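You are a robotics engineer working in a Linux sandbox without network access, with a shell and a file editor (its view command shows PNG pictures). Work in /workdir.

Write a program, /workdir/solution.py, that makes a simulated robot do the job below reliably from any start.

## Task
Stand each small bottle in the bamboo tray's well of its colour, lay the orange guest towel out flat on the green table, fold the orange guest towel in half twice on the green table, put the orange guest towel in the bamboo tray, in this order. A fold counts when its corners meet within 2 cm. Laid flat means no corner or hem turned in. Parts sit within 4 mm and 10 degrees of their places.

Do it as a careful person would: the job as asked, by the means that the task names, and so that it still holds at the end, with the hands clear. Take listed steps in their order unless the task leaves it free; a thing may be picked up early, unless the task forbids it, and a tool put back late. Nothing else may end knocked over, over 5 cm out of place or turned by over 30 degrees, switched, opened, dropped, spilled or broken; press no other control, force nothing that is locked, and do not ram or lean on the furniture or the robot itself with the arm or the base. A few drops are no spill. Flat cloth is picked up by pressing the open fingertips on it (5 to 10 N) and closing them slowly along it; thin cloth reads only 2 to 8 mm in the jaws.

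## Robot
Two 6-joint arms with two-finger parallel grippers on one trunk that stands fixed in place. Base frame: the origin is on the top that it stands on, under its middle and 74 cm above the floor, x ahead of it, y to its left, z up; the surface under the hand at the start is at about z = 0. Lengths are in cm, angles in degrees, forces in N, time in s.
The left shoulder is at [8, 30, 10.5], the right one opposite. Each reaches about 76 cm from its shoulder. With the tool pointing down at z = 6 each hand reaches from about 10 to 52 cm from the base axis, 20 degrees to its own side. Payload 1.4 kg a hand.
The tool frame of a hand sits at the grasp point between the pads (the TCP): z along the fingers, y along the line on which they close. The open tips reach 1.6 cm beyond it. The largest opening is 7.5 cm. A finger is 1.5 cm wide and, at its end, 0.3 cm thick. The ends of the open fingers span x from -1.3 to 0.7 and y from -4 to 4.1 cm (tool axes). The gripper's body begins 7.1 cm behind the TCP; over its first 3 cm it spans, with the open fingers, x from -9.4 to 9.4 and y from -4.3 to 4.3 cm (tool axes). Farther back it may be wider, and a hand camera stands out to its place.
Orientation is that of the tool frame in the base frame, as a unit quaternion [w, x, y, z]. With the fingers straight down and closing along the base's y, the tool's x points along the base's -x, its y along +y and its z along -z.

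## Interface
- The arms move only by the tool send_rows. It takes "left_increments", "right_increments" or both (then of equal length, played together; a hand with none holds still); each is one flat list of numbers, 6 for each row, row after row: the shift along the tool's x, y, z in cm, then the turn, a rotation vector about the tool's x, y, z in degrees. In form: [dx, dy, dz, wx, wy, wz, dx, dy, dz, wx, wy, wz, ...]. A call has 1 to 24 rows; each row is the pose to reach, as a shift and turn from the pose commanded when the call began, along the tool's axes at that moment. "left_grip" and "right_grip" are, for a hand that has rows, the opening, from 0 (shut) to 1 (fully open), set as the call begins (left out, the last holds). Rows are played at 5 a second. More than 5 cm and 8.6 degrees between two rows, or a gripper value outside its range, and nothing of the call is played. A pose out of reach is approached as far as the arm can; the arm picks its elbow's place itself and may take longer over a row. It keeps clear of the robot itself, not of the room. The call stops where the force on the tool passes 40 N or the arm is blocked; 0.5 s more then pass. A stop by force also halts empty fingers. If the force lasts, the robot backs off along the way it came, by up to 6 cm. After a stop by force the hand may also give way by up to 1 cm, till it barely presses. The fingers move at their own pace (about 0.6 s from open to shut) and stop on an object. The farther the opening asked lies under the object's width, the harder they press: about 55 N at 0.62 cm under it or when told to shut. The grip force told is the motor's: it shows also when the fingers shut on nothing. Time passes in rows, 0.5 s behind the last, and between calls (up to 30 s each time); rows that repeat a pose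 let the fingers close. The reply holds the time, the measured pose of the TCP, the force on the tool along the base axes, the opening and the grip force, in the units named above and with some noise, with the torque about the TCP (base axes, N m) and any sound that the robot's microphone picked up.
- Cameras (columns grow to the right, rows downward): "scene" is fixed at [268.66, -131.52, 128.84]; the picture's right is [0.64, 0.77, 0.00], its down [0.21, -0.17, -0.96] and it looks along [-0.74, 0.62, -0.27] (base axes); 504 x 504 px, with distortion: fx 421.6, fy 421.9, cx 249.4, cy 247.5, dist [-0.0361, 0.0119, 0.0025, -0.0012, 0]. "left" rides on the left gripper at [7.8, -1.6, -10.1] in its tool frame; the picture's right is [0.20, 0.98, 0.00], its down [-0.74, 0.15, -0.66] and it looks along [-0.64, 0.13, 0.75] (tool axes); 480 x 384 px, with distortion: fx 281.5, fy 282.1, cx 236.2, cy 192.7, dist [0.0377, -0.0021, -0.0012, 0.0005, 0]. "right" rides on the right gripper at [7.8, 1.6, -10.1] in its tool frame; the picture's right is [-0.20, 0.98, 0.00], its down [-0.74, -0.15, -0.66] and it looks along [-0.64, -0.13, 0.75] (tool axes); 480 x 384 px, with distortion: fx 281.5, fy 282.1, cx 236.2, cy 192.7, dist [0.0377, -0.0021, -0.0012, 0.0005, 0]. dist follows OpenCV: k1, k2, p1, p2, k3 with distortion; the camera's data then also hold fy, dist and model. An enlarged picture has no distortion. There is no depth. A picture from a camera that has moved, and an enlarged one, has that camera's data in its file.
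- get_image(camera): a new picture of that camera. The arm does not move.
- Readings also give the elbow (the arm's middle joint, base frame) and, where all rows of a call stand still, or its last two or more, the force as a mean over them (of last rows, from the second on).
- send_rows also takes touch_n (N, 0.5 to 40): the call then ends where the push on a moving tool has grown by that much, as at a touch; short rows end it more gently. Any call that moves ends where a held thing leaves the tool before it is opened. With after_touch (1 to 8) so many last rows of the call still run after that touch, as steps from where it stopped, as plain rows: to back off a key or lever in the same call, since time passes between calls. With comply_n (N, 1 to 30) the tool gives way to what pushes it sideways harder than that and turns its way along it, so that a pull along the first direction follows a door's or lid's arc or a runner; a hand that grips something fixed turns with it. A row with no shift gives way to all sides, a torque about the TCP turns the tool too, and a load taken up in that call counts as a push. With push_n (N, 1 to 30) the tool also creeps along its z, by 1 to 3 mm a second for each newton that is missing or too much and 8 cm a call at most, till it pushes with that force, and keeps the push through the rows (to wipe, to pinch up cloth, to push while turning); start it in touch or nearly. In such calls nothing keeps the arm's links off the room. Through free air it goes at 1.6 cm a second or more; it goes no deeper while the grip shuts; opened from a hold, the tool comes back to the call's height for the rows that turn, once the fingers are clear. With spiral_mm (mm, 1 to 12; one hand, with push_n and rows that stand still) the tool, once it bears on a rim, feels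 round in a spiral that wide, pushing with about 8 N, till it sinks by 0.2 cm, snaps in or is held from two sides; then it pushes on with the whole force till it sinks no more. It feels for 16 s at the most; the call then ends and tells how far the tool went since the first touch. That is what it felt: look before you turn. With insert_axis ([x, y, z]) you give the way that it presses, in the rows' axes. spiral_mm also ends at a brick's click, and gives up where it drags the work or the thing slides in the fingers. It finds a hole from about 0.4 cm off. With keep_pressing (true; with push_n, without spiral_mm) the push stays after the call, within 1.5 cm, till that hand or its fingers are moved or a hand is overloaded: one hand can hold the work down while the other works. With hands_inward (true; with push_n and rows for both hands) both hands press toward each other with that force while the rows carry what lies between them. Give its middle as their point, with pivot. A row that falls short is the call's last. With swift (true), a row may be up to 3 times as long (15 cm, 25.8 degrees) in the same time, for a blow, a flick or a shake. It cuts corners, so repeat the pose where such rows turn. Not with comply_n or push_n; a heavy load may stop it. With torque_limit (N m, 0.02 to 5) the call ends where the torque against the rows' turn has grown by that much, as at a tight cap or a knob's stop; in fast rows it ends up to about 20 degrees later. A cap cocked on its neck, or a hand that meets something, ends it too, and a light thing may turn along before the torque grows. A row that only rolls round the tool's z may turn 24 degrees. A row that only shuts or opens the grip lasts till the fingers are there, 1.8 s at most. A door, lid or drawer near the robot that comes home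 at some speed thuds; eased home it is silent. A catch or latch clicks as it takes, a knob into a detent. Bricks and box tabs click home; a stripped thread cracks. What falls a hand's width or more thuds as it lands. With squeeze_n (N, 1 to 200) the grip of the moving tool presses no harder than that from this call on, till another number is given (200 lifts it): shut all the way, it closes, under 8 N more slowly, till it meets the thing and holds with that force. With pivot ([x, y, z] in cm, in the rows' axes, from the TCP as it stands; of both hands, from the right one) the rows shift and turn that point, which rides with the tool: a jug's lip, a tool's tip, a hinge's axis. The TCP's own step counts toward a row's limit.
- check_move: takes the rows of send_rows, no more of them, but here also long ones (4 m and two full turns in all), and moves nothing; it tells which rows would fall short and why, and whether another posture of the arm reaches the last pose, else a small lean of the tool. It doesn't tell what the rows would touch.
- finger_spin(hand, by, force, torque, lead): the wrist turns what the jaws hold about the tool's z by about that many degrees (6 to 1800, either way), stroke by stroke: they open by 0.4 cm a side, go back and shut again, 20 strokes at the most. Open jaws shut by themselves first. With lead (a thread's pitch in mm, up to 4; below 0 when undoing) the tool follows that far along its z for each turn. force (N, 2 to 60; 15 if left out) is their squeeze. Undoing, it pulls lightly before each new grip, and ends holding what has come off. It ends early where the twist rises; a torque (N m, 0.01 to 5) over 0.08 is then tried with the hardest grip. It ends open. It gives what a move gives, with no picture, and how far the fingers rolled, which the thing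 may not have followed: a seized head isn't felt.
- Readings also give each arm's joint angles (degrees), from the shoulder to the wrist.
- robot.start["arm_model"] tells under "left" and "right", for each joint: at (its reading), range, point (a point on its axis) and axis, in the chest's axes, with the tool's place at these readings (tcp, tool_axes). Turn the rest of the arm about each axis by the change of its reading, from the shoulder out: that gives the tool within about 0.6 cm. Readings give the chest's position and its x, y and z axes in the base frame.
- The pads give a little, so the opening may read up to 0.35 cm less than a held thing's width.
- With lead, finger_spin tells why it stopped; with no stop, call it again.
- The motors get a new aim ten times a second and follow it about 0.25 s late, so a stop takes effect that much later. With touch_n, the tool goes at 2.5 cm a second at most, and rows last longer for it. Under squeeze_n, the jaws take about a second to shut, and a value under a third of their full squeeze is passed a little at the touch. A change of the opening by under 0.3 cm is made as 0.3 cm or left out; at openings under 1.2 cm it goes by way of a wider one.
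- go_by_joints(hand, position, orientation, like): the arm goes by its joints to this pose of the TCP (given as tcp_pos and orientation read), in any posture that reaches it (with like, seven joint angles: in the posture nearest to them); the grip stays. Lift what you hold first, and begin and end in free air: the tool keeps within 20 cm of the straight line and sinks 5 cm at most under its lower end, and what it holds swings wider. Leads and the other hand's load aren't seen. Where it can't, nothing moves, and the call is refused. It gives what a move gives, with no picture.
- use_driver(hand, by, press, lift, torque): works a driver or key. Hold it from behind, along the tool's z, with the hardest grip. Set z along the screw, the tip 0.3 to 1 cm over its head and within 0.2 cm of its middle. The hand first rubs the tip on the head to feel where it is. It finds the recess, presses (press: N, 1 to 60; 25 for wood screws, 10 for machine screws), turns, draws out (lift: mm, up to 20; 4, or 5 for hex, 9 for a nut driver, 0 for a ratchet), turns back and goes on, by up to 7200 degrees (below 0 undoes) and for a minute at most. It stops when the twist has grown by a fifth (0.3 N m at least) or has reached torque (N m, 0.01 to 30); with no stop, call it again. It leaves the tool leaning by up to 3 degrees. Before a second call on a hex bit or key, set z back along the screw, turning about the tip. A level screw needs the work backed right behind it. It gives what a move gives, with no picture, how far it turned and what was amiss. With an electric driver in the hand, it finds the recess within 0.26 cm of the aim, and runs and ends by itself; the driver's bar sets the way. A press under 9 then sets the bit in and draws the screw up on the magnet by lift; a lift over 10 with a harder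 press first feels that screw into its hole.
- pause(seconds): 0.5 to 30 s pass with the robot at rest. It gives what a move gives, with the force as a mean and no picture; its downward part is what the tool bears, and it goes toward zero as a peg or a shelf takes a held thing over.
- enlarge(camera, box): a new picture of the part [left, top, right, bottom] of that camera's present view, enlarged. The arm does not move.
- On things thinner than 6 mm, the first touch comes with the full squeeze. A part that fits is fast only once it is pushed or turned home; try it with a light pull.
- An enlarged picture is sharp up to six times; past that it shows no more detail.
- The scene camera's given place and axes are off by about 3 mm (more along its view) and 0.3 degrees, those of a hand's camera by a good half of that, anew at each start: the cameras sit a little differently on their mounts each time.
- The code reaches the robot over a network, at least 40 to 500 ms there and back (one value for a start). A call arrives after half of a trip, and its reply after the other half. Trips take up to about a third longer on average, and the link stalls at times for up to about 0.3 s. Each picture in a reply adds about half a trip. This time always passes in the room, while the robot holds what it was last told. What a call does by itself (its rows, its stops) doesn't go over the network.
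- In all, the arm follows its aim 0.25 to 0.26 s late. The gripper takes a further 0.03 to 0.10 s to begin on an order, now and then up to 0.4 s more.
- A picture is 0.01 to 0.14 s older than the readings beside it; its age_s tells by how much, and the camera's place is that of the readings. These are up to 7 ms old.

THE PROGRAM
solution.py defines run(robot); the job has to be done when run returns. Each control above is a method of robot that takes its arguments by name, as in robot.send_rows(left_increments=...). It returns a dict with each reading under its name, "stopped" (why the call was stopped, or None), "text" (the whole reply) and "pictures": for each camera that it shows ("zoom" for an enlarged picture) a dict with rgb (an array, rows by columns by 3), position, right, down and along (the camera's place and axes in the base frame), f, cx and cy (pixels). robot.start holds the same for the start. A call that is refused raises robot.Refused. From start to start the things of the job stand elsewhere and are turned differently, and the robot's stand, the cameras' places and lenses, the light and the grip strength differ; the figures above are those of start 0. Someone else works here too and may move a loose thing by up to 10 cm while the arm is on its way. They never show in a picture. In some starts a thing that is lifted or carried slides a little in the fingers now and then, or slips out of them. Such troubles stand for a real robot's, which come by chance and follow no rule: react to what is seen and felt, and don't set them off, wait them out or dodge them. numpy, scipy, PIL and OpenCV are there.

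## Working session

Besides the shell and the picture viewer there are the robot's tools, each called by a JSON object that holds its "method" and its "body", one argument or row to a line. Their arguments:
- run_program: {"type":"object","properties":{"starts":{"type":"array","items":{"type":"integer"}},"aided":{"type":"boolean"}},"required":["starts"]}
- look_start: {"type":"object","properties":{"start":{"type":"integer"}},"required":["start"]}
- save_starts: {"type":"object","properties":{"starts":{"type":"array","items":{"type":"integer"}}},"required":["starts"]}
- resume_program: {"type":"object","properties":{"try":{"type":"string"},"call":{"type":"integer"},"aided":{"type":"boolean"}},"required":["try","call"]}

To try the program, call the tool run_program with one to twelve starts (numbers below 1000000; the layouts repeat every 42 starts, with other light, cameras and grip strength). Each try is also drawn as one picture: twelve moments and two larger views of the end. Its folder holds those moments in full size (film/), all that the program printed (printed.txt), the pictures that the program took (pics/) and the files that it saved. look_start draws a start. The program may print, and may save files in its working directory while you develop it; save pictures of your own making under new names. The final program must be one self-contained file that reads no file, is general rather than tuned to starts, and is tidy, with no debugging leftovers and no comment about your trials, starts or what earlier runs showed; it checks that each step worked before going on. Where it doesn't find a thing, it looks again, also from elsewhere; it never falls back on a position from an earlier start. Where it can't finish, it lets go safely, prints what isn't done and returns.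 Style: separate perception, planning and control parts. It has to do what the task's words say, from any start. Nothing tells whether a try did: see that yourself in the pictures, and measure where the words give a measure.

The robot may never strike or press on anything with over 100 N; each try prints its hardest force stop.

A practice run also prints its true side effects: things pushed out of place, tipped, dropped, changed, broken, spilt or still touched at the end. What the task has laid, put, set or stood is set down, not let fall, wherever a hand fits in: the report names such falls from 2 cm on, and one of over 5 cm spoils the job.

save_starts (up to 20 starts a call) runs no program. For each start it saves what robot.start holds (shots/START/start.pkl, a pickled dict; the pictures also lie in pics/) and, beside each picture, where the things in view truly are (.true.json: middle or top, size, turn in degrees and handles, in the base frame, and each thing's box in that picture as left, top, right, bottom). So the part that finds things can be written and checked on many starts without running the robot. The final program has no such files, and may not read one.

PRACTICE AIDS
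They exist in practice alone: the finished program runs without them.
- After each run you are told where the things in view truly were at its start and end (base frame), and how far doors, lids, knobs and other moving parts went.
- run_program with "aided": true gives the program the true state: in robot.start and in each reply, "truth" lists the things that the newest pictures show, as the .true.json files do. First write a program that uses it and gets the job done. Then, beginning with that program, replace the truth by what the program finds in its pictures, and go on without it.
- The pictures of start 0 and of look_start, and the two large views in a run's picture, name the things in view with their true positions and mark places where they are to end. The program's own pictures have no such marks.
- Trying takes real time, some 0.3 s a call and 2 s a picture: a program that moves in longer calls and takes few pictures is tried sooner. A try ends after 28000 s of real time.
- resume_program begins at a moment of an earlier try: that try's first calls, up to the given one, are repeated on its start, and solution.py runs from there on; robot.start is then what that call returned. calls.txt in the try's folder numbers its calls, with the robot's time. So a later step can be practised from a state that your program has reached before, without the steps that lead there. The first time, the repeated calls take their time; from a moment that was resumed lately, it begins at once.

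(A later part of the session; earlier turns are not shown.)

```bash
cd /workdir && cat src/24_outline.py src/22_map.py src/70_main.py; cat exp/tw.py; cat exp/e34.py; cat exp/common.py
```

```text
FINE_STEP = 0.2
FINE_CELLS = MAP_ORIGIN + np.moveaxis(np.indices((375, 841)), 0, -1) * FINE_STEP


@dataclass
class Corner:
    """A corner of the outline: its edges' directions, how far they run straight, and how unlike the cloth's own it is."""
    tip: np.ndarray
    edges: np.ndarray
    runs: np.ndarray
    doubt: float


@dataclass
class Sheet(Site):
    """A rectangle of cloth: its size along and across its heading, and its corners by (end, side), each 1 or -1."""
    size: np.ndarray
    corners: dict
    raggedness: float = 0.0

    def edges(self, key):
        """The directions in which the edges run off from a corner."""
        return -np.array(key)[:, None] * direction(self.yaw + np.array([0, 90]))

    def measures(self, length, width, neatness):
        """Is it a neat rectangle of this size?"""
        tips = np.reshape(list(self.corners.values()), (2, 2, 2))
        errors = np.concatenate([norm(tips[0] - tips[1]) - length, norm(tips[:, 0] - tips[:, 1]) - width])
        return np.abs(errors).max() < neatness + 0.6 and self.raggedness < neatness


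def ideal_sheet(centre, yaw, size):
    corners = {key: Site(centre, yaw).point(*np.multiply(key, size) / 2)[:2] for key in itertools.product((1, -1), repeat=2)}
    return Sheet(centre, yaw, np.array(size), corners)


def fit_line(points):
    """A point on the line, its direction from the first point to the last, and the points' scatter."""
    middle = points.mean(axis=0)
    _, spreads, axes = np.linalg.svd(points - middle, full_matrices=False)
    return middle, axes[0] * np.sign(axes[0] @ (points[-1] - points[0])), spreads[1] / np.sqrt(len(points))


def straight_run(points):
    """How far a line of points stays near its chord."""
    offsets = points - points[0]
    for end in range(len(points) - 1, 0, -2):
        if np.abs(offsets[:end] @ across(unit(offsets[end]))).max() < 0.5 + end * FINE_STEP / 40:
            return norm(offsets[end])
    return 0.0


class Outline:
    """The towel's shape from above: what some view shows as cloth and none as the table or the tray."""

    def __init__(self, views, table, layers=1):
        self.views, self.layers = views, layers
        levels = [at_height(FINE_CELLS, TOWEL_THICKNESS * (layer - 0.5)) for layer in {1, min(layers, 2)}]
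        cloth = np.max([view.sample(view.mask("towel"), levels[0]) for view in views], axis=0) > 0.5
        ground = np.max([view.sample(view.mask("ground") + view.mask("bamboo"), cells) for view in views for cells in levels], axis=0) > 0.5
        self.mask = ndimage.binary_fill_holes(largest_part(opened(cloth & ~ground & (table.inside(FINE_CELLS) > -3), 1)))
        self.area = self.mask.sum() * FINE_STEP ** 2
        if self.area < 40:
            raise Setback("the towel is not to be seen")
        self.outside = distance_from(self.mask, FINE_STEP)
        foreign = np.max([view.sample(view.lit - view.mask("towel"), levels[0]) for view in views], axis=0) > 0.9
        self.from_ground = distance_from(ground | foreign & ~self.mask & (table.room(FINE_CELLS) < 1), FINE_STEP)
        border = max(cv2.findContours(self.mask.astype(np.uint8), cv2.RETR_EXTERNAL, cv2.CHAIN_APPROX_NONE)[0], key=len)
        border = ndimage.gaussian_filter1d(MAP_ORIGIN + border[:, 0, ::-1] * FINE_STEP, 1.0, axis=0, mode="wrap")
        self.border = evenly_spaced(border, int(norm(np.diff(border, axis=0)).sum() / FINE_STEP))
        self.is_hidden = self.from_ground(self.border) > 0.8
        self.corners = sorted(self.find_corners(), key=lambda corner: corner.doubt)

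    def find_corners(self, span=15):
        before, after = np.roll(self.border, span, axis=0), np.roll(self.border, -span, axis=0)
        pointedness = (unit(before - self.border) * unit(after - self.border)).sum(axis=1)
        peaks = pointedness == ndimage.maximum_filter1d(pointedness, span + 2, mode="wrap")
        for index in np.flatnonzero(peaks & (pointedness > -0.72) & (self.outside((before + after) / 2) < 0)):
            sides = [self.border[(index + sign * np.arange(260)) % len(self.border)] for sign in (-1, 1)]
            middles, edges, scatters = map(np.array, zip(*(fit_line(side[4:22]) for side in sides)))
            apex = middles[0] + edges[0] * np.linalg.lstsq(edges.T, middles[1] - middles[0], rcond=None)[0][0]
            bluntness = norm(apex - self.border[index])
            unseen = np.mean([self.from_ground(side[:22]) > 0.7 for side in sides])
            doubt = abs(np.degrees(np.arcsin(edges[0] @ edges[1]))) / 12 + max(bluntness - 0.3, 0) / 0.3 + scatters.sum() / 0.15 + 4 * unseen
            yield Corner(apex if bluntness < 0.7 else self.border[index], edges, np.array([straight_run(side) for side in sides]), doubt)

    def crossing(self, tip, edges):
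        """Where the straight parts of two edges meet near a tip, which itself may be curled up or hidden."""
        for band in (3.0, 1.2):
            local, offsets = (self.border[~self.is_hidden] - tip) @ edges.T, []
            for run, off in (local.T, local.T[::-1]):
                near = (run > 2.5) & (run < 12) & (np.abs(off) < band)
                if near.sum() > 25:
                    offsets.append(theilslopes(off[near], run[near], method="joint")[1])
                else:
                    near = (run > 1.5) & (run < 20) & (np.abs(off) < band)
                    offsets.append(np.median(off[near]) if near.sum() > 5 else 0.0)
            tip = tip + offsets[::-1] @ edges
        return tip

    def sheet(self, yaw):
        """The rectangle that fits the outline, headed within 45 degrees of a yaw."""
        centre, _, tilt = cv2.minAreaRect(self.border.astype(np.float32))
        frame = Site(np.array(centre), yaw + wrap(4 * (tilt - yaw)) / 4)
        box = ideal_sheet(frame.centre, frame.yaw, np.ptp(frame.local(self.border), axis=0))
        corners = {key: self.crossing(tip, box.edges(key)) for key, tip in box.corners.items()}
        tips = np.array(list(corners.values()))
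        along, sideways = np.transpose(list(corners)) @ tips / 2
        polygon = tips[[0, 1, 3, 2, 0]]
        sticking_out = max(-cv2.pointPolygonTest(polygon.astype(np.float32), point, True) for point in self.border[::3].tolist())
        missing = -self.from_ground(np.vstack([tips, evenly_spaced(polygon, 200)])).min()
        return Sheet(tips.mean(axis=0), heading(along - across(sideways)), norm(np.array([along, sideways])), corners, max(sticking_out, missing))

    def border_near(self, point):
        distances = norm(self.border - point[:2])
        return self.border[distances < distances.min() + 4.0][::2]

    def shift_to(self, later, point, guess, reach):
        """How far the border round a point has moved in a later outline."""
        shifts = plane_grid(guess, reach, FINE_STEP / 2, 0).reshape(-1, 3)[:, :2]
        moved = shifts[:, None] + self.border_near(point)
        misfits = np.minimum(np.abs(later.outside(moved)) + np.maximum(later.from_ground(moved) - 0.8, 0), 1).mean(axis=1)
        best = (misfits + 0.15 * norm(shifts - guess) / reach).argmin()
        if not misfits[best] < 0.55:
            raise Setback("the towel is not where it was")
        return shifts[best]


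MAP_STEP, MAP_ORIGIN = 0.5, np.array([-6.0, -84.0])
MAP_CELLS = at_height(MAP_ORIGIN + np.moveaxis(np.indices((150, 345)), 0, -1) * MAP_STEP, 0)


def round_kernel(radius):
    return cv2.getStructuringElement(cv2.MORPH_ELLIPSE, (2 * radius + 1, 2 * radius + 1))


def closed(mask, radius):
    return cv2.morphologyEx(mask.astype(np.uint8), cv2.MORPH_CLOSE, round_kernel(radius)) > 0


def opened(mask, radius):
    return cv2.morphologyEx(mask.astype(np.uint8), cv2.MORPH_OPEN, round_kernel(radius)) > 0


def largest_part(mask):
    labels, count = ndimage.label(mask)
    return labels == 1 + np.bincount(labels.ravel())[1:].argmax() if count else mask


def distance_from(mask, step=MAP_STEP):
    """A function that gives the level distance of points from the marked cells; negative inside."""
    field = np.full(mask.shape, 99.0)
    if mask.any():
        field = (ndimage.distance_transform_edt(~mask) - ndimage.distance_transform_edt(mask) + mask - 0.5) * step

    def lookup(points):
        cells = (np.asarray(points)[..., :2] - MAP_ORIGIN) / step
        return ndimage.map_coordinates(field, cells.reshape(-1, 2).T, order=1, mode="nearest").reshape(cells.shape[:-1])

    return lookup


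class TableMap:
    """The table from above: what is bare, what the towel covers and where other things stand."""

    def __init__(self, views):
        bare, seen = np.zeros((2,) + MAP_CELLS.shape[:2], bool)
        towel, bamboo = np.zeros((2,) + bare.shape)
        for view in views:
            rays = view.pose[0] - MAP_CELLS
            steep = rays[..., 2] / norm(rays) > 0.45
            bare |= steep & (view.sample(view.mask("table"), MAP_CELLS) > 0.9)
            seen |= steep & (view.sample(view.lit, MAP_CELLS) > 0.9)
            towel += steep * view.sample(view.mask("towel"), MAP_CELLS)
            bamboo += steep * view.sample(view.mask("bamboo"), MAP_CELLS)
        self.towel = largest_part(opened((towel > 0.5 + bamboo) & ~bare, 2))
        free = closed(opened(closed(bare | self.towel, 2), 4), 2)
        top = np.zeros(free.shape, np.uint8)
        cv2.fillConvexPoly(top, cv2.convexHull(cv2.findNonZero(free.astype(np.uint8))), 1)
        self.room = distance_from(~free)
        self.inside = distance_from(top == 0)
        self.clutter = Block(TRAY_TOP, distance_from(opened((top > 0) & ~free, 2)))
        self.heap = Block(7.0, distance_from(self.towel))
        self.unseen = MAP_CELLS[(top > 0) & ~free & ~seen]


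class Tray:
    """The bamboo tray, placed by its row of wells; `along` points from the wells to the bed."""

    def __init__(self, wells, views):
        self.wells = dict(wells)
        places = np.array(list(wells.values()))[:, :2]
        middle = places.mean(axis=0)
        sides = np.outer([1, -1], across(np.linalg.svd(places - middle)[2][0]))
        probes = at_height(middle + sides[:, None] * np.arange(5, 25)[:, None], TRAY_FLOOR)
        self.along = sides[sum(view.sample(view.mask("bamboo"), probes).sum(axis=1) for view in views).argmax()]
        self.centre = middle + WELL_ROW_OFFSET * self.along
        self.bed = self.centre + BED_OFFSET * self.along
        self.block = Block(TRAY_TOP, self.side_distance)
        self.walls = Block(TRAY_TOP, lambda points: np.maximum(self.side_distance(points), -self.bed_distance(points)))

    def side_distance(self, points):
        return Site(self.centre, heading(self.along)).box_distance(points, (TRAY_LENGTH, TRAY_WIDTH))

    def bed_distance(self, points):
        return Site(self.bed, heading(self.along)).box_distance(points, BED_SIZE)


def looks_bare(view, spot):
    points = plane_grid(spot, 2.5, 0.5, 0)
    return view.sample(view.mask("towel") + view.mask("bamboo") / 5, points).mean() < 0.08


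def fit_plane_move(pairs):
    """The turn and shift on which most (before, after) pairs of points agree, as a function, or None."""
    def fitted(before, after):
        before, after = before @ [1, 1j], after @ [1, 1j]
        twist = np.exp(1j * np.angle(np.sum((after - after.mean()) * np.conj(before - before.mean()))))

        def move(points):
            moved = (points[..., :2] @ [1, 1j] - before.mean()) * twist + after.mean()
            return np.stack([moved.real, moved.imag], -1)

        return move

    votes = [norm(fitted(*np.stack(two, 1))(pairs[:, 0]) - pairs[:, 1]) < 0.5
             for two in itertools.combinations(pairs, 2) if norm(two[0][0] - two[1][0]) > 6]
    agreed = pairs[max(votes, key=np.sum, default=np.zeros(len(pairs), bool))]
    return fitted(agreed[:, 0], agreed[:, 1]) if len(agreed) > 3 else None


def run(robot):
    skills = Skills(robot)
    scene = Scene(skills)
    bottles, towel = BottleWork(skills, scene), TowelWork(skills, scene)
    steps = [("finding the wells and the bottles", lambda: persist(scene.survey, 3), skills.withdraw),
             ("standing the bottles in their wells", bottles.run, bottles.free_hands),
             ("laying the towel flat, folding it and putting it in the tray", towel.run, towel.free_hands),
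             ("the last check of the bottles", bottles.run, bottles.free_hands)]
    for index, (_, step, let_go) in enumerate(steps):
        try:
            step()
        except Setback as setback:
            with contextlib.suppress(Setback):
                let_go()
            print(f"Giving up: {setback}. Not done: " + "; ".join(name for name, _, _ in steps[index:]) + ".")
            return
    print("Done: the bottles stand in their wells and the folded towel lies in the tray.")

import glob
A=np.array
CALS=pickle.load(open('/workdir/cals.pkl','rb'));CAL={n:v[0] for n,v in CALS.items()}
def boot(robot,n=None):
    """Skills, Scene, Dev with a calibration saved earlier for the same start"""
    if n is None: n=which(robot)
    k,sc=restore(robot,CAL[n]);d=Dev(robot,k);d.n=n
    return k,sc,d
def over(k,h,c,dist=(38,55),spread=(22,15)):
    T=at_height(A(c)[:2]+np.mgrid[-1:2,-1:2].reshape(2,-1).T*spread,0)
    J,shown,f=k.viewpoints(h,T,dist,55)
    return k.view_from(h,J[(shown.sum(1)+f.min(1)*2-joint_distance(J,k.joints(h))/300).argmax()])
def grab(k,d,T,opening=3.5,push=7,look=False):
    """T: hand -> (xy, yaw)"""
    P={}
    for h,(p,yaw) in T.items():
        arm=k.arms[h];q=arm.reach(at_height(p,3.0),tool_axes(yaw));R=arm.pose(q)[1]
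        if k.pose(h)[0][2]>9 and norm(k.pose(h)[0][:2]-p[:2])>8: k.travel(h,arm.reach(at_height(p,HOVER),R),opening)
        P[h]=(p,R)
    d.pinch(P,opening,push,look,above=5)
def draw(o,name,marks=(),site=None):
    c=o.border.mean(0);g=plane_grid(c,32,.125,.3)[::-1,::-1]
    best=max(o.views,key=lambda v:v.sample(v.mask('towel'),at_height(FINE_CELLS[o.mask][::50],.3)).sum())
    im=np.ascontiguousarray((np.clip(best.sample(best.image,g),0,1)*255).astype(np.uint8))
    px=lambda p:np.round(np.stack([(c[1]+32-A(p)[...,1])*8,(c[0]+32-A(p)[...,0])*8],-1)).astype(np.int32)
    for p in px(o.border[::3]):
        if 0<=p.min() and p.max()<513: im[p[1],p[0]]=(0,0,255)
    for q in o.corners[:8]:
        cv2.circle(im,tuple(px(q.tip).tolist()),4,(255,255,255),1);cv2.putText(im,f'{q.doubt:.1f} {q.runs[0]:.0f}/{q.runs[1]:.0f}',tuple((px(q.tip)+[5,-4]).tolist()),0,.4,(255,255,255),1)
    for i,p in enumerate(marks): cv2.putText(im,str(i),tuple((px(p)+[-4,4]).tolist()),0,.45,(0,0,0),2)
    if site: cv2.polylines(im,[px(site.point(A([22,22,-22,-22]),A([14.5,-14.5,-14.5,14.5])))],True,(0,255,255),1)
    os.makedirs('pics',exist_ok=True);cv2.imwrite(f'pics/o_{name}.png',im[...,::-1])
def corners(robot):
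    for o in robot.truth or []:
        if 'towel' in o['name']: return A(o['own_corners']),o
    return np.zeros((4,3)),dict(lies_open=0,top_z=0)
def show(robot,W,tag):
    C,o=corners(robot);draw(W.outline,f'{robot.n:03d}_{tag}',C,W.site)
    print(tag,'n',robot.n,'C',C.tolist(),'open',o['lies_open'],'top',o['top_z'],'area',round(W.outline.area),flush=True);return C
SITES={17:(A([36.,0]),0),14:(A([36,-5.]),0),3:(A([36.,0]),0),8:(A([36.,-1]),0),1:(A([36.,-2]),3),26:(A([35.,-4]),0),32:(A([39.,-18]),-3),39:(A([35.,15]),0)}
def wboot(robot,n=None):
    k,sc,d=boot(robot,n);W=TowelWork(k,sc);sc.bottles.update({c+'2':Bottle(at_height(w,TRAY_FLOOR),UP) for c,w in sc.tray.wells.items()});sc.bottles.update({o['name']:Bottle(at_height(o['centre'],.4),UP) for o in d.truth or [] if 'bottle' in o['name']});W.site=Site(*SITES.get(d.n,SITES[17]));return k,sc,d,W
def nearest(o,p): return min(o.corners,key=lambda c:norm(c.tip-A(p)[:2]))
def both(d): [d.pic(h) for h in HANDS]

def sheet_line(W,yaw=None):
    S=W.outline.sheet(W.site.yaw if yaw is None else yaw);print('  sheet',S.centre,round(S.yaw,1),S.size,[(c.tip.round(1).tolist(),round(float(c.doubt),1)) for c in S.corners.values()],'rag',round(S.raggedness,1),flush=True);return S
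def trace_work(W,d,zoom=True,pics=False,cy=None):
    """prints after takes, carries and releases"""
    k=W.skills
    def wrapm(name,after):
        f=getattr(W,name)
        def g(*a,**kw):
            r=None
            try: r=f(*a,**kw);return r
            finally: after(r)
        setattr(W,name,g)
    def st(tag): print(' ',tag,d.r.n,*(f"{h[0]} {W.tips(h).round(1)} w{k.width(h)}" for h in W.held),flush=True)
    def tw(tag):
        if zoom: d.towel('   '+tag,c=(34,W.site.centre[1] if cy is None else cy,6),half=24)
    def shut(r):
        st('shut')
        if pics:[d.pic(h) for h in W.held]
    wrapm('shut',shut);wrapm('shift_seen',lambda r:print('  shift',r));wrapm('tension',lambda r:print('  T',round(W.span(),1),np.round(r,1),end=''))
    if zoom: wrapm('carry',lambda r:(st('carry'),tw('')))
    wrapm('let_go',lambda r:tw('open'))

def hook(W,name,after,before=None):
    f=getattr(W,name)
    def g(*a,**kw):
        if before: before(*a,**kw)
        r=f(*a,**kw);after(r);return r
    setattr(W,name,g)
def trace_spread(robot,W,d,verbose=False):
    k=W.skills;st={'C':np.zeros((4,3)),'stage':0}
    def looked(o):
        C,t=corners(robot);st['C']=C;st['open']=t['lies_open'];draw(W.outline,f'{robot.n:03d}',C,W.site)
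    def reviewed(stage):
        C=st['C'];o=W.outline;S=W.sheet();was=st['stage']
        print(f" n{robot.n} t{k.readings['clock']:.0f} S{was}>{stage} {st['open']}",end='')
        if was or st['open']>.9: print(f" sz {S.size.round(1)} rag {S.raggedness:.1f}",end='')
        if was:
            L=S.local(C);two=W.expected[1]==2;i=np.argsort(C[:,2]+10*(L[:,1]>0)*two);D=norm(C[:,None,:2]-C[:,:2]);E=W.expected[0]
            off=L[i[[1,3]]]-L[i[[0,2]]] if two else L[i[1:]]-L[i[0]]
            print(f' at {S.centre.round()} {S.yaw:.0f} off',*('(%.1f %.1f)'%tuple(p) for p in off),'d',np.sort(D,1)[:,1].max().round(1) if two else D.max().round(1),end='')
            d.zoom(c=(*S.centre,2),half=17)
        print(flush=True)
    def chosen(G):
        print(' ',*(f"c{norm(st['C'][:,:2]-p.point).argmin()}+{norm(st['C'][:,:2]-p.point).min():.0f}" for h,(p,q) in G.items()),end=' ')
    def stretched(span):
        print(f'span {span:.1f}',end='')
        if verbose: d.zoom(c=(42,W.site.centre[1],22),half=32)
    def folded(sheet,fold,grips):
        print(f'  fold {fold.pull:.0f}',end=' ')
    hook(W,'look',looked);hook(W,'review',reviewed,lambda stage:st.update(stage=stage));hook(W,'seize',lambda r:0,chosen);hook(W,'stretch',stretched);hook(W,'fold',lambda r:0,folded)
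    hook(W,'draw_in',lambda r:print(' DRAW',r,end=''));hook(W,'shake_out',lambda r:0,lambda:print('  SHAKE',end=''))
    hook(W,'prepare',lambda r:print('site',W.site.centre,W.site.yaw));hook(W,'shut',lambda r:print('w',*(k.width(h) for h in W.held),end=' '))

def which(robot):
    k=robot.start.get('pictures',{}).get('scene') or robot.get_image(camera='scene')['pictures']['scene']
    return min(CALS,key=lambda n:norm(CALS[n][1]-k['position']))
def snapper(robot,W,d,S):
    def snap(tag,hands=None):
        hands=list(W.held) if hands is None else hands
        C,_=corners(robot);c=np.mean([W.tips(h) for h in hands],0) if hands else C.mean(0)
        d.zoom(c=at_height(c,max(c[2]-8,3)),half=22);C,o=corners(robot)
        f=lambda P:' '.join('(%.1f %.1f %.1f)'%(*S.local(p),p[2]) for p in P)
        print(f'   {tag} {robot.n} C',f(C),'|',f([W.tips(h) for h in hands]),'d %.1f'%norm(C[:,None,:2]-C[:,:2]).max(),o['lies_open'],flush=True)
    return snap
def top_view(W,d,hand='left'):
    W.expected=ideal_sheet(W.scene.tray.bed,heading(W.scene.tray.along),SHEET_SIZES[3]),4
    W.review(3)
STARTS=[47,48,51,52,54,55,57,60,61,63,70,74]
def closed_pinch(robot,W,d,opening,rise,place):
    k=W.skills;S=W.sheet()
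    class P_(Pinch): opening=property(lambda s:opening)
    P=P_((S.corners[1,1]*(1+place)+S.corners[-1,1]*(1-place))/2,-across(direction(S.yaw)),(rise+.2)/.4)
    def offs(tag=None):
        d.zoom(c=(*S.centre,2),half=12);C=corners(robot)[0][W.ids];return S.local(C[1:])-S.local(C[0])
    a=offs();f=lambda b:' '.join('%.1f'%v for v in (b-a)[:,1]);print(f'  CP {opening}/{rise}/{place}',end=' ')
    G=min((W.plan({h:[(P,0)]}) for h in HANDS),key=lambda p:p[1])[0];(h,),=[list(G)]
    try: W.take(G)
    except Setback as e: print('SB',end=' ')
    print('| lift',f(offs()),end='');t=W.tips(h);W.carry({h:[at_height(t[:2]-1*P.inward,6),at_height(t[:2]-1*P.inward,2.5)]},checked=False);W.let_go(-P.inward);b=offs();print(' | end',f(b),'x',*('%.1f'%v for v in (b-a)[:,0]))
@guarded
def run(robot):
    global plan_stowing
    k,sc,d,W=wboot(robot);trace_spread(robot,W,d);v=STARTS.index(d.n)
    W.prepare();stage=0
    for i in range(4):
        try: W.spread()
        except Setback as e: print('SB',e,end='');W.free_hands()
        stage=W.review(0)
        if stage: break
    else: return
    W.ids=ident(corners(robot)[0]);W.halve();W.review(1)
    for i in range(3):
        try: W.quarter()
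        except Setback as e: print('SB',e,end='');W.free_hands()
        stage=W.review(2)
        if stage!=2: break
    if stage!=3: return
    S=W.sheet();state(robot,W,d,'packet',S)
    V=[(5.1,1.4,0),(4.1,1.2,0),(6.3,1.4,0),(5.1,2.3,0),(5.1,1.4,.6),(5.1,.8,0)]
    for j in range(3):
        closed_pinch(robot,W,d,*V[(v+2*j+(v//6)*j)%6]);W.expected=ideal_sheet(A(corners(robot)[1]['centre'][:2]),S.yaw,SHEET_SIZES[3]),4;W.look(W.expected[0].point(*rim_of(SHEET_SIZES[3]).T)[::4,:2],4)
    state(robot,W,d,'packet',W.sheet())
    old=plan_stowing;H=(6,11,17)[v%3]
    def plan_stowing(sheet,tray):
        P,way=old(sheet,tray)
        if H>6:
            bed=Site(tray.bed,heading(across(tray.along)));L=bed.local(way)[:,0];way[:-2,2]=np.interp(L[:-2],[-22,-12],[5,H]).clip(way[:-2,2],None)
            mid=[[*bed.point(a,0,z),way[-1,3]] for a,z in ({11:[(-2,11),(2.5,7.5)],17:[(-9,17),(-7.5,14),(-4.5,12.5),(1.5,7.5)]}[H])]
            way=np.vstack([way[:-2][L[:-2]<-11],mid,way[-1:]])
        return P,way
    print('H',H);tell=watch_stow(robot,W,d,W.sheet(),False)
    W.stow();W.review(3);S=W.sheet();state(robot,W,d,'tray',S);print('DONE')

# ---------------- dev helpers
import time,pickle,os,sys
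np.set_printoptions(precision=2,suppress=True,linewidth=170)
class Dev:
    def __init__(s,robot,m=None):
        s.r=robot;s.t0=time.time();s.truth=robot.start.get('truth')
        if 'left' not in robot.start.get('pictures',{}) or 'right' not in robot.start.get('pictures',{}):
            P={}
            for h in HANDS: r=robot.get_image(camera=h);P[h]=r['pictures'][h]
            robot.start=dict(robot.pause(seconds=0.5));robot.start['pictures']=P
        s.m=m or Motion(robot)
    def say(s,tag,*hands):
        l=s.m.readings
        for h in hands or HANDS:
            p,R=s.m.pose(h);print(f"{tag} {h[0]} t={l['clock']:.0f} p={p} z={R[:,2]} F={s.m.force(h)} w={l[h+'_width']} g={l[h+'_grip_force']} {l['stopped'] or ''}",flush=True)
    def zoom(s,c=(33,0,8),half=36):
        k=s.sc=getattr(s,'sc',None) or s.r.start['pictures'].get('scene') or s.r.get_image(camera='scene')['pictures']['scene']
        X=np.array([k['right'],k['down'],k['along']])@(np.array(c)-k['position']);u=X[:2]/X[2]*k['f']+[k['cx'],k['cy']];r=half/X[2]*k['f']
        r=s.r.enlarge(camera='scene',box=[int(v) for v in np.clip([u[0]-r,u[1]-r,u[0]+r,u[1]+r],0,503)])
        if r.get('truth'): s.truth=r['truth']
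    def pic(s,h):
        r=s.r.get_image(camera=h)
        if r.get('truth'): s.truth=r['truth']
        return r['pictures'][h]
    def towel(s,tag='',**kw):
        s.zoom(**kw)
        for o in s.truth or []:
            if 'towel' in o['name']:
                C=np.array(o['own_corners']);print(tag,'TOWEL',o['own_corners'],'top',o['top_z'],'open',o['lies_open'],'edges',norm(C-np.roll(C,-1,0)),flush=True);return C
    def goq(s,goals):
        s.m.follow({h:np.linspace(s.m.joints(h),q,40) for h,q in goals.items()})
    def pinch(s,T,opening=3.5,push=7,look=False,above=4):
        """T: hand -> (xy, axes)"""
        m=s.m
        m.glide({h:[(at_height(p,2+above),R)] for h,(p,R) in T.items()},grips={h:opening for h in T})
        m.shift({h:-UP*(above-1.5) for h in T});s.say('near',*T)
        m.hold_still(T,10,push_n=push);s.say('push',*T)
        if look:[s.pic(h) for h in T]
        m.set_jaws({h:0 for h in T},6,push_n=push);s.say('shut',*T)
REST=np.array([0,-5,95,85,0,0.])
class Tap:
    def __init__(s,r): s.r=r;s.log=[];s.start=r.start;s.Refused=r.Refused;s.n=0;s.truth=None;s.trace=[]
    def __getattr__(s,n):
        f=getattr(s.r,n)
        def g(**k):
            r=f(**k);s.n+=1
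            if r.get('truth'): s.truth=r['truth']
            if n=='get_image' and k['camera']!='scene': s.log.append((k['camera'],{'pictures':r['pictures'],'truth':r.get('truth'),'n':s.n}))
            if 'clock' in r: s.trace.append((s.n,n,k,{a:b for a,b in r.items() if a not in('pictures','truth','text')}))
            if r.get('stopped') and 'sank and' not in r['stopped']: print('STOPPED',s.n,r['stopped'][:90])
            return r
        return g
    def save(s): pickle.dump((dict(s.start),s.log),open('log.pkl','wb'));pickle.dump(s.trace,open('trace.pkl','wb'))

def save_state(k,sc,name='state.pkl'):
    pickle.dump(dict(errors={h:k.arms[h].errors for h in HANDS},wells=sc.tray.wells,along=sc.tray.along,bottles={c:(b.foot,b.axis) for c,b in sc.bottles.items()}),open(name,'wb'))
def restore(robot,run):
    """Skills and Scene of an earlier run, for a resumed program"""
    start,log=pickle.load(open(f'/workdir/runs/{run}/log.pkl','rb'));st=pickle.load(open(f'/workdir/runs/{run}/state.pkl','rb'))
    now=robot.pause(seconds=0.5);robot.start=start;k=Skills(robot);k.readings=now
    for h in HANDS:k.arms[h].set_errors(st['errors'][h])
    sc=Scene(k);scan=[View(k.cameras[h],r['pictures'][h]) for h,r in log[:10]]
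    sc.table=TableMap(scan);sc.tray=Tray(st['wells'],scan);sc.tray.__init__(st['wells'],scan);sc.bottles={c:Bottle(*b) for c,b in st['bottles'].items()}
    save_state(k,sc);return k,sc
def guarded(f):
    def run(robot):
        import traceback
        robot=Tap(robot)
        try: f(robot)
        except Exception as e: print('FAILED',robot.n,repr(e),[f'{t.name}:{t.lineno}' for t in traceback.extract_tb(e.__traceback__)][1:])
        finally: robot.save()
    return run
```

```bash
cd /workdir && cat src/40_control.py src/45_skills.py; cat exp/pk.py exp/e26.py; ls runs | tail -30
```

```text
# ======================================================================================
# Control: paths played as rows, touching, gripping
# ======================================================================================

ROW_TURN, ROWS_PER_CALL = 7.2, 24
FAST, SLOW = 4.0, 1.5


class Motion:
    """Drives the arms in true poses, through their calibrated models."""

    def __init__(self, robot):
        self.robot = robot
        self.readings = robot.start
        self.arms = {hand: Arm(hand, robot.start) for hand in HANDS}

    def joints(self, hand):
        return self.arms[hand].read_joints(*tool_reading(self.readings, hand))

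    def pose(self, hand):
        return self.arms[hand].pose(self.joints(hand))

    def width(self, hand):
        return self.readings[hand + "_width"]

    def force(self, hand):
        return np.array(self.readings.get(hand + "_mean force") or self.readings[hand + "_wrist_force"])

    def play(self, rows, grips=None, **options):
        """Plays up to 24 rows of joints a hand, from where the hands are; False if it was stopped."""
        for hand, joints in rows.items():
            origin, frame = tool_reading(self.readings, hand)
            places, axes = self.arms[hand].read_pose(joints)
            steps = np.hstack([(places - origin) @ frame, to_rotvec(frame.T @ axes)])
            options[hand + "_increments"] = steps.ravel().tolist()
        for hand, opening in (grips or {}).items():
            options[hand + "_grip"] = float(np.clip(opening / FULL_OPENING, 0, 1))
        try:
            self.readings = self.robot.send_rows(**options)
        except self.robot.Refused as refusal:
            raise Setback(f"a move was refused: {refusal}") from None
        return not self.readings["stopped"]

    def follow(self, paths, pace=FAST, grips=None, **options):
        """Follows finely sampled joint paths together, at `pace` cm a row at most."""
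        paths = {hand: resampled(path, 6 * len(path)) for hand, path in paths.items()}
        efforts = []
        for hand, path in paths.items():
            places, axes = self.arms[hand].read_pose(path)
            turns = norm(to_rotvec(np.swapaxes(axes[:-1], -1, -2) @ axes[1:]))
            efforts.append(np.maximum(norm(np.diff(places, axis=0)) / pace, turns / ROW_TURN))
        progress = np.concatenate([[0], np.cumsum(np.max(efforts, axis=0) + 1e-9)])
        reached = 0.0
        while reached < progress[-1]:
            last = self.call_end(paths, progress, reached)
            count = int(np.ceil(last - reached)) + 2
            speeds = np.minimum(np.minimum(np.arange(1, count + 1), np.arange(count, 0, -1)), 3)
            marks = reached + np.cumsum([0, *speeds]) / speeds.sum() * (last - reached)
            rows = {}
            for hand, path in paths.items():
                joints = np.column_stack([np.interp(marks, progress, joint) for joint in path.T])
                rows[hand] = (joints + np.linspace(1, 0, count + 1)[:, None] ** 2 * (self.joints(hand) - joints[0]))[1:]
            if not self.play(rows, grips, **options):
                return False
            if any(norm(self.pose(hand)[0] - self.arms[hand].pose(joints[-1])[0]) > 3.5 for hand, joints in rows.items()):
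                got = marks[1 + sum(joint_distance(joints, self.joints(hand)) for hand, joints in rows.items()).argmin()]
                if not reached + 1 < got < last:
                    return False
                last = got
            reached = last
        return True

    def call_end(self, paths, progress, reached):
        """How far along the paths one call may go. The robot keeps each arm clear of where the other stood as it began."""
        end, then = progress[-1], np.searchsorted(progress, reached)
        if len(paths) == 2:
            first, second = (self.arms[hand].all_spheres(path[then:], self.width(hand)) for hand, path in paths.items())
            gaps = np.minimum(sphere_gap(first, second[0]), sphere_gap(first[0], second))
            tight = (gaps < np.minimum(1.5, sphere_gap(first, second) - 0.7)) & (progress[then:] > reached + 0.5)
            end = min(progress[then:][tight], default=end)
        calls = 1 + int((end - reached) / (ROWS_PER_CALL - 2))
        return end if calls == 1 else reached + (end - reached) / calls

    def line(self, hand, waypoints):
        """The joint path straight through (place, axes) waypoints; axes of None are kept."""
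        place, axes = self.pose(hand)
        share = np.linspace(0, 1, 25)[1:, None]
        places, frames = [place[None]], [axes[None]]
        for goal, goal_axes in waypoints:
            goal_axes = axes if goal_axes is None else goal_axes
            places.append(place + share * (goal - place))
            frames.append(axes @ from_rotvec(share * to_rotvec(axes.T @ goal_axes)))
            place, axes = goal, goal_axes
        return self.arms[hand].reach(np.concatenate(places), np.concatenate(frames))

    def glide(self, waypoints, pace=FAST, grips=None, **options):
        return self.follow({hand: self.line(hand, way) for hand, way in waypoints.items()}, pace, grips, **options)

    def shift(self, shifts, pace=SLOW, grips=None, **options):
        return self.glide({hand: [(self.pose(hand)[0] + by, None)] for hand, by in shifts.items()},
                          pace, grips, **options)

    def hold_still(self, hands, rows=3, grips=None, **options):
        return self.play({hand: np.tile(self.joints(hand), (rows, 1)) for hand in hands}, grips, **options)

    def set_jaws(self, grips, rows=3, **options):
        return self.hold_still(grips, rows, grips, **options)

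    def settle(self, hand, place, axes, within=0.07):
        """Creeps up on a pose until the readings agree with it or something resists; gives the miss."""
        for _ in range(4):
            if norm(self.pose(hand)[0] - place) < within or norm(self.force(hand)) > 7:
                break
            self.glide({hand: [(place, axes)]}, SLOW)
        return norm(self.pose(hand)[0] - place)


class Skills(Motion):
    """Moves that need a plan: travelling, looking, reaching down."""

    def __init__(self, robot):
        super().__init__(robot)
        self.cameras = {hand: Camera(self.arms[hand], robot.start["pictures"][hand]) for hand in HANDS}
        self.random = np.random.default_rng(0)

    def body(self, hand):
        return self.arms[hand].all_spheres(self.joints(hand), self.width(hand))

    def gap(self, hand, joints):
        """How far an arm in these postures stays from the other one."""
        return sphere_gap(self.arms[hand].all_spheres(joints), self.body(OTHER[hand])).min()

    def clearance(self, hand, floor=TRAVEL_FLOOR, **more):
        neighbour = self.body(OTHER[hand])
        return lambda joints: self.arms[hand].clearance(joints, neighbour=neighbour, floor=floor, **more)

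    def rise(self, hand, height=HOVER):
        place = self.pose(hand)[0]
        if place[2] < height - 1:
            self.glide({hand: [(at_height(place, height), None)]})

    def travel(self, hand, goal, opening=None):
        """Takes an empty hand over everything on the table to a posture."""
        self.rise(hand)
        path = plan_travel(self.joints(hand), goal, self.clearance(hand), self.random)
        moved = self.follow({hand: path}, grips=None if opening is None else {hand: opening})
        if not moved or joint_distance(self.joints(hand), goal) > 15:
            raise Setback(f"the {hand} arm was stopped on its way")

    def park(self, hand):
        """Draws an arm back to its own side."""
        try:
            self.travel(hand, parked(hand), FULL_OPENING)
        except Setback:
            self.unfold(hand)
            self.travel(hand, parked(hand), FULL_OPENING)

    def withdraw(self):
        """Parks both arms: first one that can rise freely, and of two such the one that is nearer to its own side."""
        def urgency(hand):
            place = self.pose(hand)[0]
            return min(self.gap(hand, self.line(hand, [(at_height(place, max(place[2], HOVER)), None)])[-12:]), 2), SIDE[hand] * place[1]

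        for hand in sorted(HANDS, key=urgency, reverse=True):
            self.park(hand)

    def unfold(self, hand):
        """Frees an arm that has come too close to the robot: up, and away from its shoulder."""
        arm, joints = self.arms[hand], self.joints(hand)
        tries = joints + self.random.normal(size=(300, 6)) * 12
        tries = tries[(arm.joint_margin(tries) > 2) & (arm.pose(tries)[0][:, 2] > self.pose(hand)[0][2])]
        gaps = self.clearance(hand, 0.0)(np.linspace(joints, tries, 5)[1:]).sum(axis=0)
        if len(tries):
            self.follow({hand: np.linspace(joints, tries[gaps.argmax()], 12)}, SLOW)

    def snap(self, hand):
        return View(self.cameras[hand], self.robot.get_image(camera=hand)["pictures"][hand])

    def view_from(self, hand, joints):
        self.travel(hand, joints, FULL_OPENING)
        self.hold_still([hand], 1)
        return self.snap(hand)

    def viewpoints(self, hand, targets, distances, steepness):
        """Postures to look from, with what each shows of the targets and how finely."""
        arm = self.arms[hand]
        joints = view_candidates(arm, targets, distances, steepness, self.clearance(hand), self.random)
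        shown = visibility(self.cameras[hand], joints, targets, hiding=self.body(OTHER[hand]))
        return joints, shown, sharpness(arm, joints, targets)
def ident(C):
    o=np.argsort(C[:,0]);near,far=o[:2],o[2:];near=near[np.argsort(C[near,1])];far=far[np.argsort(C[far,1])];return [far[0],near[0],near[1],far[1]]
def state(robot,W,d,tag,S):
    d.zoom(c=(*S.centre,2),half=17);C,t=corners(robot);P=C[W.ids];L=S.local(P)-S.local(P[0]);f=lambda p:'(%.1f %.1f)'%tuple(p)
    if abs(L[3,1])>10: print(f'  {tag} n{robot.n} R',f(L[1]),'L',f(L[2]-L[3]),'z',*P[:,2],flush=True)
    else: print(f'  {tag} n{robot.n} BR',f(S.local(P[0])),'TR',f(L[1]),'TL',f(L[2]),'BL',f(L[3]),'z',*P[:,2],'top',t['top_z'],'d %.1f'%norm(L[:,None]-L).max(),flush=True)
def press(W,spot,floor,opening,push):
    k=W.skills;P=[(Pinch(spot[:2]-1.1*u,u,floor=floor),0) for u in direction(np.arange(0,180,30))]
    grips=min((W.plan({h:P}) for h in HANDS),key=lambda p:p[1])[0];(h,(pinch,q)),=grips.items();p,R=k.arms[h].pose(q)
    k.travel(h,hovering(k.arms[h],q),opening);k.glide({h:[(p+4*UP,R),(p+1.6*UP,R)]},2.0);k.glide({h:[(p+1*UP,R)]},SLOW)
    o=dict(push_n=push,insert_axis=(-UP@R).tolist())
    k.hold_still([h],12,**o);return h,o
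def stroke(W,spot,floor,pull,push):
    k=W.skills;h,o=press(W,spot,floor,0,push);a=W.tips(h);F=k.force(h)
    if norm(pull)>0: k.shift({h:at_height(pull,0)},0.3,**o)
    print('   stroke',h[0],push,'z %.1f'%a[2],'F',F.round(0),k.force(h).round(0),'moved',(W.tips(h)-a).round(1),end='')
    k.shift({h:2.5*UP});k.withdraw()
def try_top(W,spot,opening,steps):
    k=W.skills;h,o=press(W,spot,1.2,opening,7);z=W.tips(h)[2]
    for w in np.linspace(opening,0,steps+1)[1:]: k.set_jaws({h:w},2 if w else 4,**(o if steps>1 else {}))
    k.shift({h:2.5*UP});print(f' top {opening}/{steps} z{z:.1f} w{k.width(h)}',end='');k.shift({h:-1.5*UP});k.set_jaws({h:opening});k.shift({h:3*UP});k.withdraw()

def resume_at(robot,size,layers):
    k,sc,d,W=wboot(robot);W.site=Site(A([34.5,0.]),0);d.zoom();C,t=corners(robot);c=A(t['centre'][:2])
    W.expected=ideal_sheet(c,27,SHEET_SIZES[size]),layers;trace_spread(robot,W,d);W.review(size)
    S=W.sheet();C=corners(robot)[0];L=S.local(C)
    W.ids=list(np.argsort(C[:,2])) if layers==4 else [0,1,2,3]
    return k,sc,d,W,S
def comb(W,point,inward,layers,floor,by,push=7,lift=True):
    k=W.skills;P=Pinch(point,inward,layers,floor)
    grips=min((W.plan({h:[(P,0)]}) for h in HANDS),key=lambda p:p[1])[0];(h,(pinch,q)),=grips.items();p,R=k.arms[h].pose(q)
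    k.travel(h,hovering(k.arms[h],q),P.opening);k.glide({h:[(p+4*UP,R),(p+2.2*UP,R)]},2.0);k.glide({h:[(p+1.2*UP,R)]},SLOW)
    o=dict(push_n=push,insert_axis=(-UP@R).tolist());k.hold_still([h],12,**o);a=W.tips(h);w=P.opening
    print('  comb',h,'z %.1f'%a[2],'miss',(k.pose(h)[0]-p).round(1),k.force(h).round(),end=' ')
    n=int(np.ceil(by/1.2))
    for i in range(n):
        w-=by/n;k.shift({h:at_height(-inward*by/n/2,0)},grips={h:w})
    print('moved',(W.tips(h)-a).round(1),k.width(h),k.force(h).round())
    return h
def off(W,h):
    W.skills.shift({h:3*UP});W.skills.withdraw()
TW=dict(t=45)
def diagonal_fold(sheet):
    along=direction(sheet.yaw);way=-across(along);t=TW['t'];tip=sheet.corners[1,1]
    inward=direction(sheet.yaw-90-t)
    left=corner_pinch(tip+0.5*way,direction(sheet.yaw-135),inward);left=Pinch(left.point-0.5*inward,inward,2)
    off=left.point-tip
    pinches={'left':left,'right':Pinch(sheet.corners[-1,1]+2.2*along,way,2)}
    goals={'left':sheet.corners[1,-1]+off-2*way*(off@way)-1.0*way,'right':sheet.corners[-1,-1]+2.0*along-1.0*way}
    return Fold(pinches,goals,way,TOWEL_WIDTH)
def watch_fold(robot,W,d):
    k=W.skills;lg=W.let_go;S0=W.sheet()
    def tell(tag):
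        d.zoom(c=W.tips('left'),half=9);P=corners(robot)[0][W.ids];t=W.tips('left');o=S0.local(P[0] if tag=='down' else S0.corners[1,1]);f=lambda p:'(%.1f %.1f %.1f)'%(*(S0.local(p)-o),p[2]);print('  ',tag,f(t),'T',f(P[2]),'B',f(P[3]),'BR',f(P[0]))
    def let_go(away):
        if len(W.held)==2: tell('down');d.pic('left')
        lg(away)
    W.let_go=let_go;hook(W,"shut",lambda r:len(W.held)==2 and tell("shut"),lambda p:len(W.held)==2 and tell('pressed'))

def regrip(robot,W,d,alpha=50,gap=1.5,advance=0.0,verbose=True):
    k=W.skills;S0=W.sheet();pinch=W.held['left'];u=pinch.inward
    def tell(tag):
        if not verbose: return
        d.zoom(c=W.tips('left'),half=9);P=corners(robot)[0][W.ids];t=W.tips('left');o=S0.local(S0.corners[1,1]);f=lambda p:'(%.1f %.1f)'%((S0.local(p)-o)[1],p[2]);print('  ',tag,f(t),'T',f(P[2]),'B',f(P[3]),'w',k.width('left'),'z',k.pose('left')[1][:,2],k.force('left').round())
    tip=at_height(W.tips('left'),0.7);R=k.pose('left')[1];now=np.degrees(np.arcsin(R[:2,2]@u))
    for a in range(alpha,10,-5):
        Q=from_rotvec(at_height(-across(u)*(a-now),0))@R;q=k.arms['left'].reach(tip-TIP_REACH*Q[:,2],Q)
        if W.clearance('left',k.body('right'))(q)>0.3: break
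    print(' regrip',a,end=' ')
    k.glide({'left':[((tip+0.4*UP)-TIP_REACH*R[:,2],R),(tip-TIP_REACH*Q[:,2],Q)]});tell('tilted')
    n=Q[:,1]*np.sign(Q[2,1]);p=tip-TIP_REACH*Q[:,2]
    k.glide({'left':[(p+n*(gap-.45)/2,Q)]},grips={'left':gap});k.hold_still(['left'],3);tell('loose')
    if advance: k.shift({'left':at_height(u*advance,0)});tell('advanced')
    k.shift({'left':-n*(gap-.45)/2},grips={'left':0});k.set_jaws({'left':0},3);tell('regripped')
    k.glide({'left':[((tip+0.8*UP)-TIP_REACH*R[:,2],R)]});tell('upright')
def nip(robot,W,d,point,inward,opening=3.8,dz=0.3,push=5,pull=1.5,floor=1.3):
    """edge pinch of the top layer: the outer finger dz above the inner one"""
    k=W.skills;S=W.sheet()
    class Nip(Pinch):
        opening=property(lambda s:opening)
    P=Nip(point,inward,(0.2-dz)/0.4,floor+dz)
    grips=min((W.plan({h:[(P,0)]}) for h in HANDS),key=lambda p:p[1])[0];(h,(pinch,q)),=grips.items();p,R=k.arms[h].pose(q)
    def tell(tag):
        d.zoom(c=W.tips(h),half=9);C=corners(robot)[0][W.ids];o=S.local(C[0]);f=lambda p:'(%.1f %.1f %.1f)'%(*(S.local(p)-o),p[2]);print('  ',tag,f(W.tips(h)),'TR',f(C[1]),'TL',f(C[2]),'BL',f(C[3]),'w',k.width(h),'BR',S.local(C[0]).round(1))
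    k.travel(h,hovering(k.arms[h],q),opening);k.glide({h:[(p+4*UP,R),(p+2.0*UP,R)]},2.0);k.glide({h:[(p+1.0*UP,R)]},SLOW)
    k.hold_still([h],12,push_n=push,insert_axis=(-UP@R).tolist());tell('pressed')
    ws=np.linspace(opening,0.5,4)
    for a,b in zip(ws,ws[1:]): k.shift({h:at_height(inward*(a-b)/2,0)},grips={h:b if b>ws[-1] else 0})
    k.set_jaws({h:0},4);tell('shut');k.shift({h:2.0*UP});tell('lifted');k.shift({h:at_height(-inward*pull,0)});tell('pulled')
    k.shift({h:(2.7-W.tips(h)[2])*UP});W.held={h:P};W.let_go(-inward);state(robot,W,d,'nipped',S)
def variant():
    import glob
    return max(int(os.path.basename(p)[:3]) for p in glob.glob('/workdir/runs/[0-9][0-9][0-9]_*'))
def watch_stow(robot,W,d,S,steps=True):
    k=W.skills;yaw0={}
    def tell(tag):
        h=next(iter(W.held),None) or yaw0['h'];y=yaw_and_slant(k.pose(h)[1])[0];yaw0.setdefault('y',y);yaw0['h']=h
        d.zoom(c=W.tips(h),half=15);P=corners(robot)[0][W.ids];F=Site(P[0,:2],S.yaw+y-yaw0['y']);print('  ',tag,'tips z %.1f'%W.tips(h)[2],*('(%.1f %.1f)'%tuple(p) for p in F.local(P[1:])),'top',corners(robot)[1]['top_z'],'w',k.width(h))
    hook(W,"shut",lambda r:tell("shut"),lambda p:tell('pressed'))
    def carry(ways,pace=3.0,checked=True):
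        (h,way),=ways.items();way=with_turns(way);t=0;tell('lifted')
        for part in (way[:5],way[5:-2],way[-2:-1],way[-1:]) if steps else (way,):
            if len(part): ClothSkills.carry(W,{h:part-[0,0,0,t]},pace);t=part[-1,3];tell('tow')
    W.carry=carry;return tell
TOWEL_MOVES=13
@guarded
def run(robot):
    k=Skills(robot);sc=Scene(k);d=Dev(robot,k);B=BottleWork(k,sc);W=TowelWork(k,sc)
    persist(sc.survey,3);save_state(k,sc)
    B.run();print('bottles done',robot.n,k.readings['clock'],flush=True);save_state(k,sc)
    trace_spread(robot,W,d);W.run();B.run();print('DONE',robot.n,k.readings['clock'])
055_start51
055_start52
055_start54
055_start55
055_start57
055_start60
055_start61
055_start63
055_start70
055_start74
056_start51
057_start51
058_start51
059_start51
060_start51
061_start51
062_start51
063_start51
064_start47
064_start48
064_start51
064_start52
064_start54
064_start55
064_start57
064_start60
064_start61
064_start63
064_start70
064_start74
```

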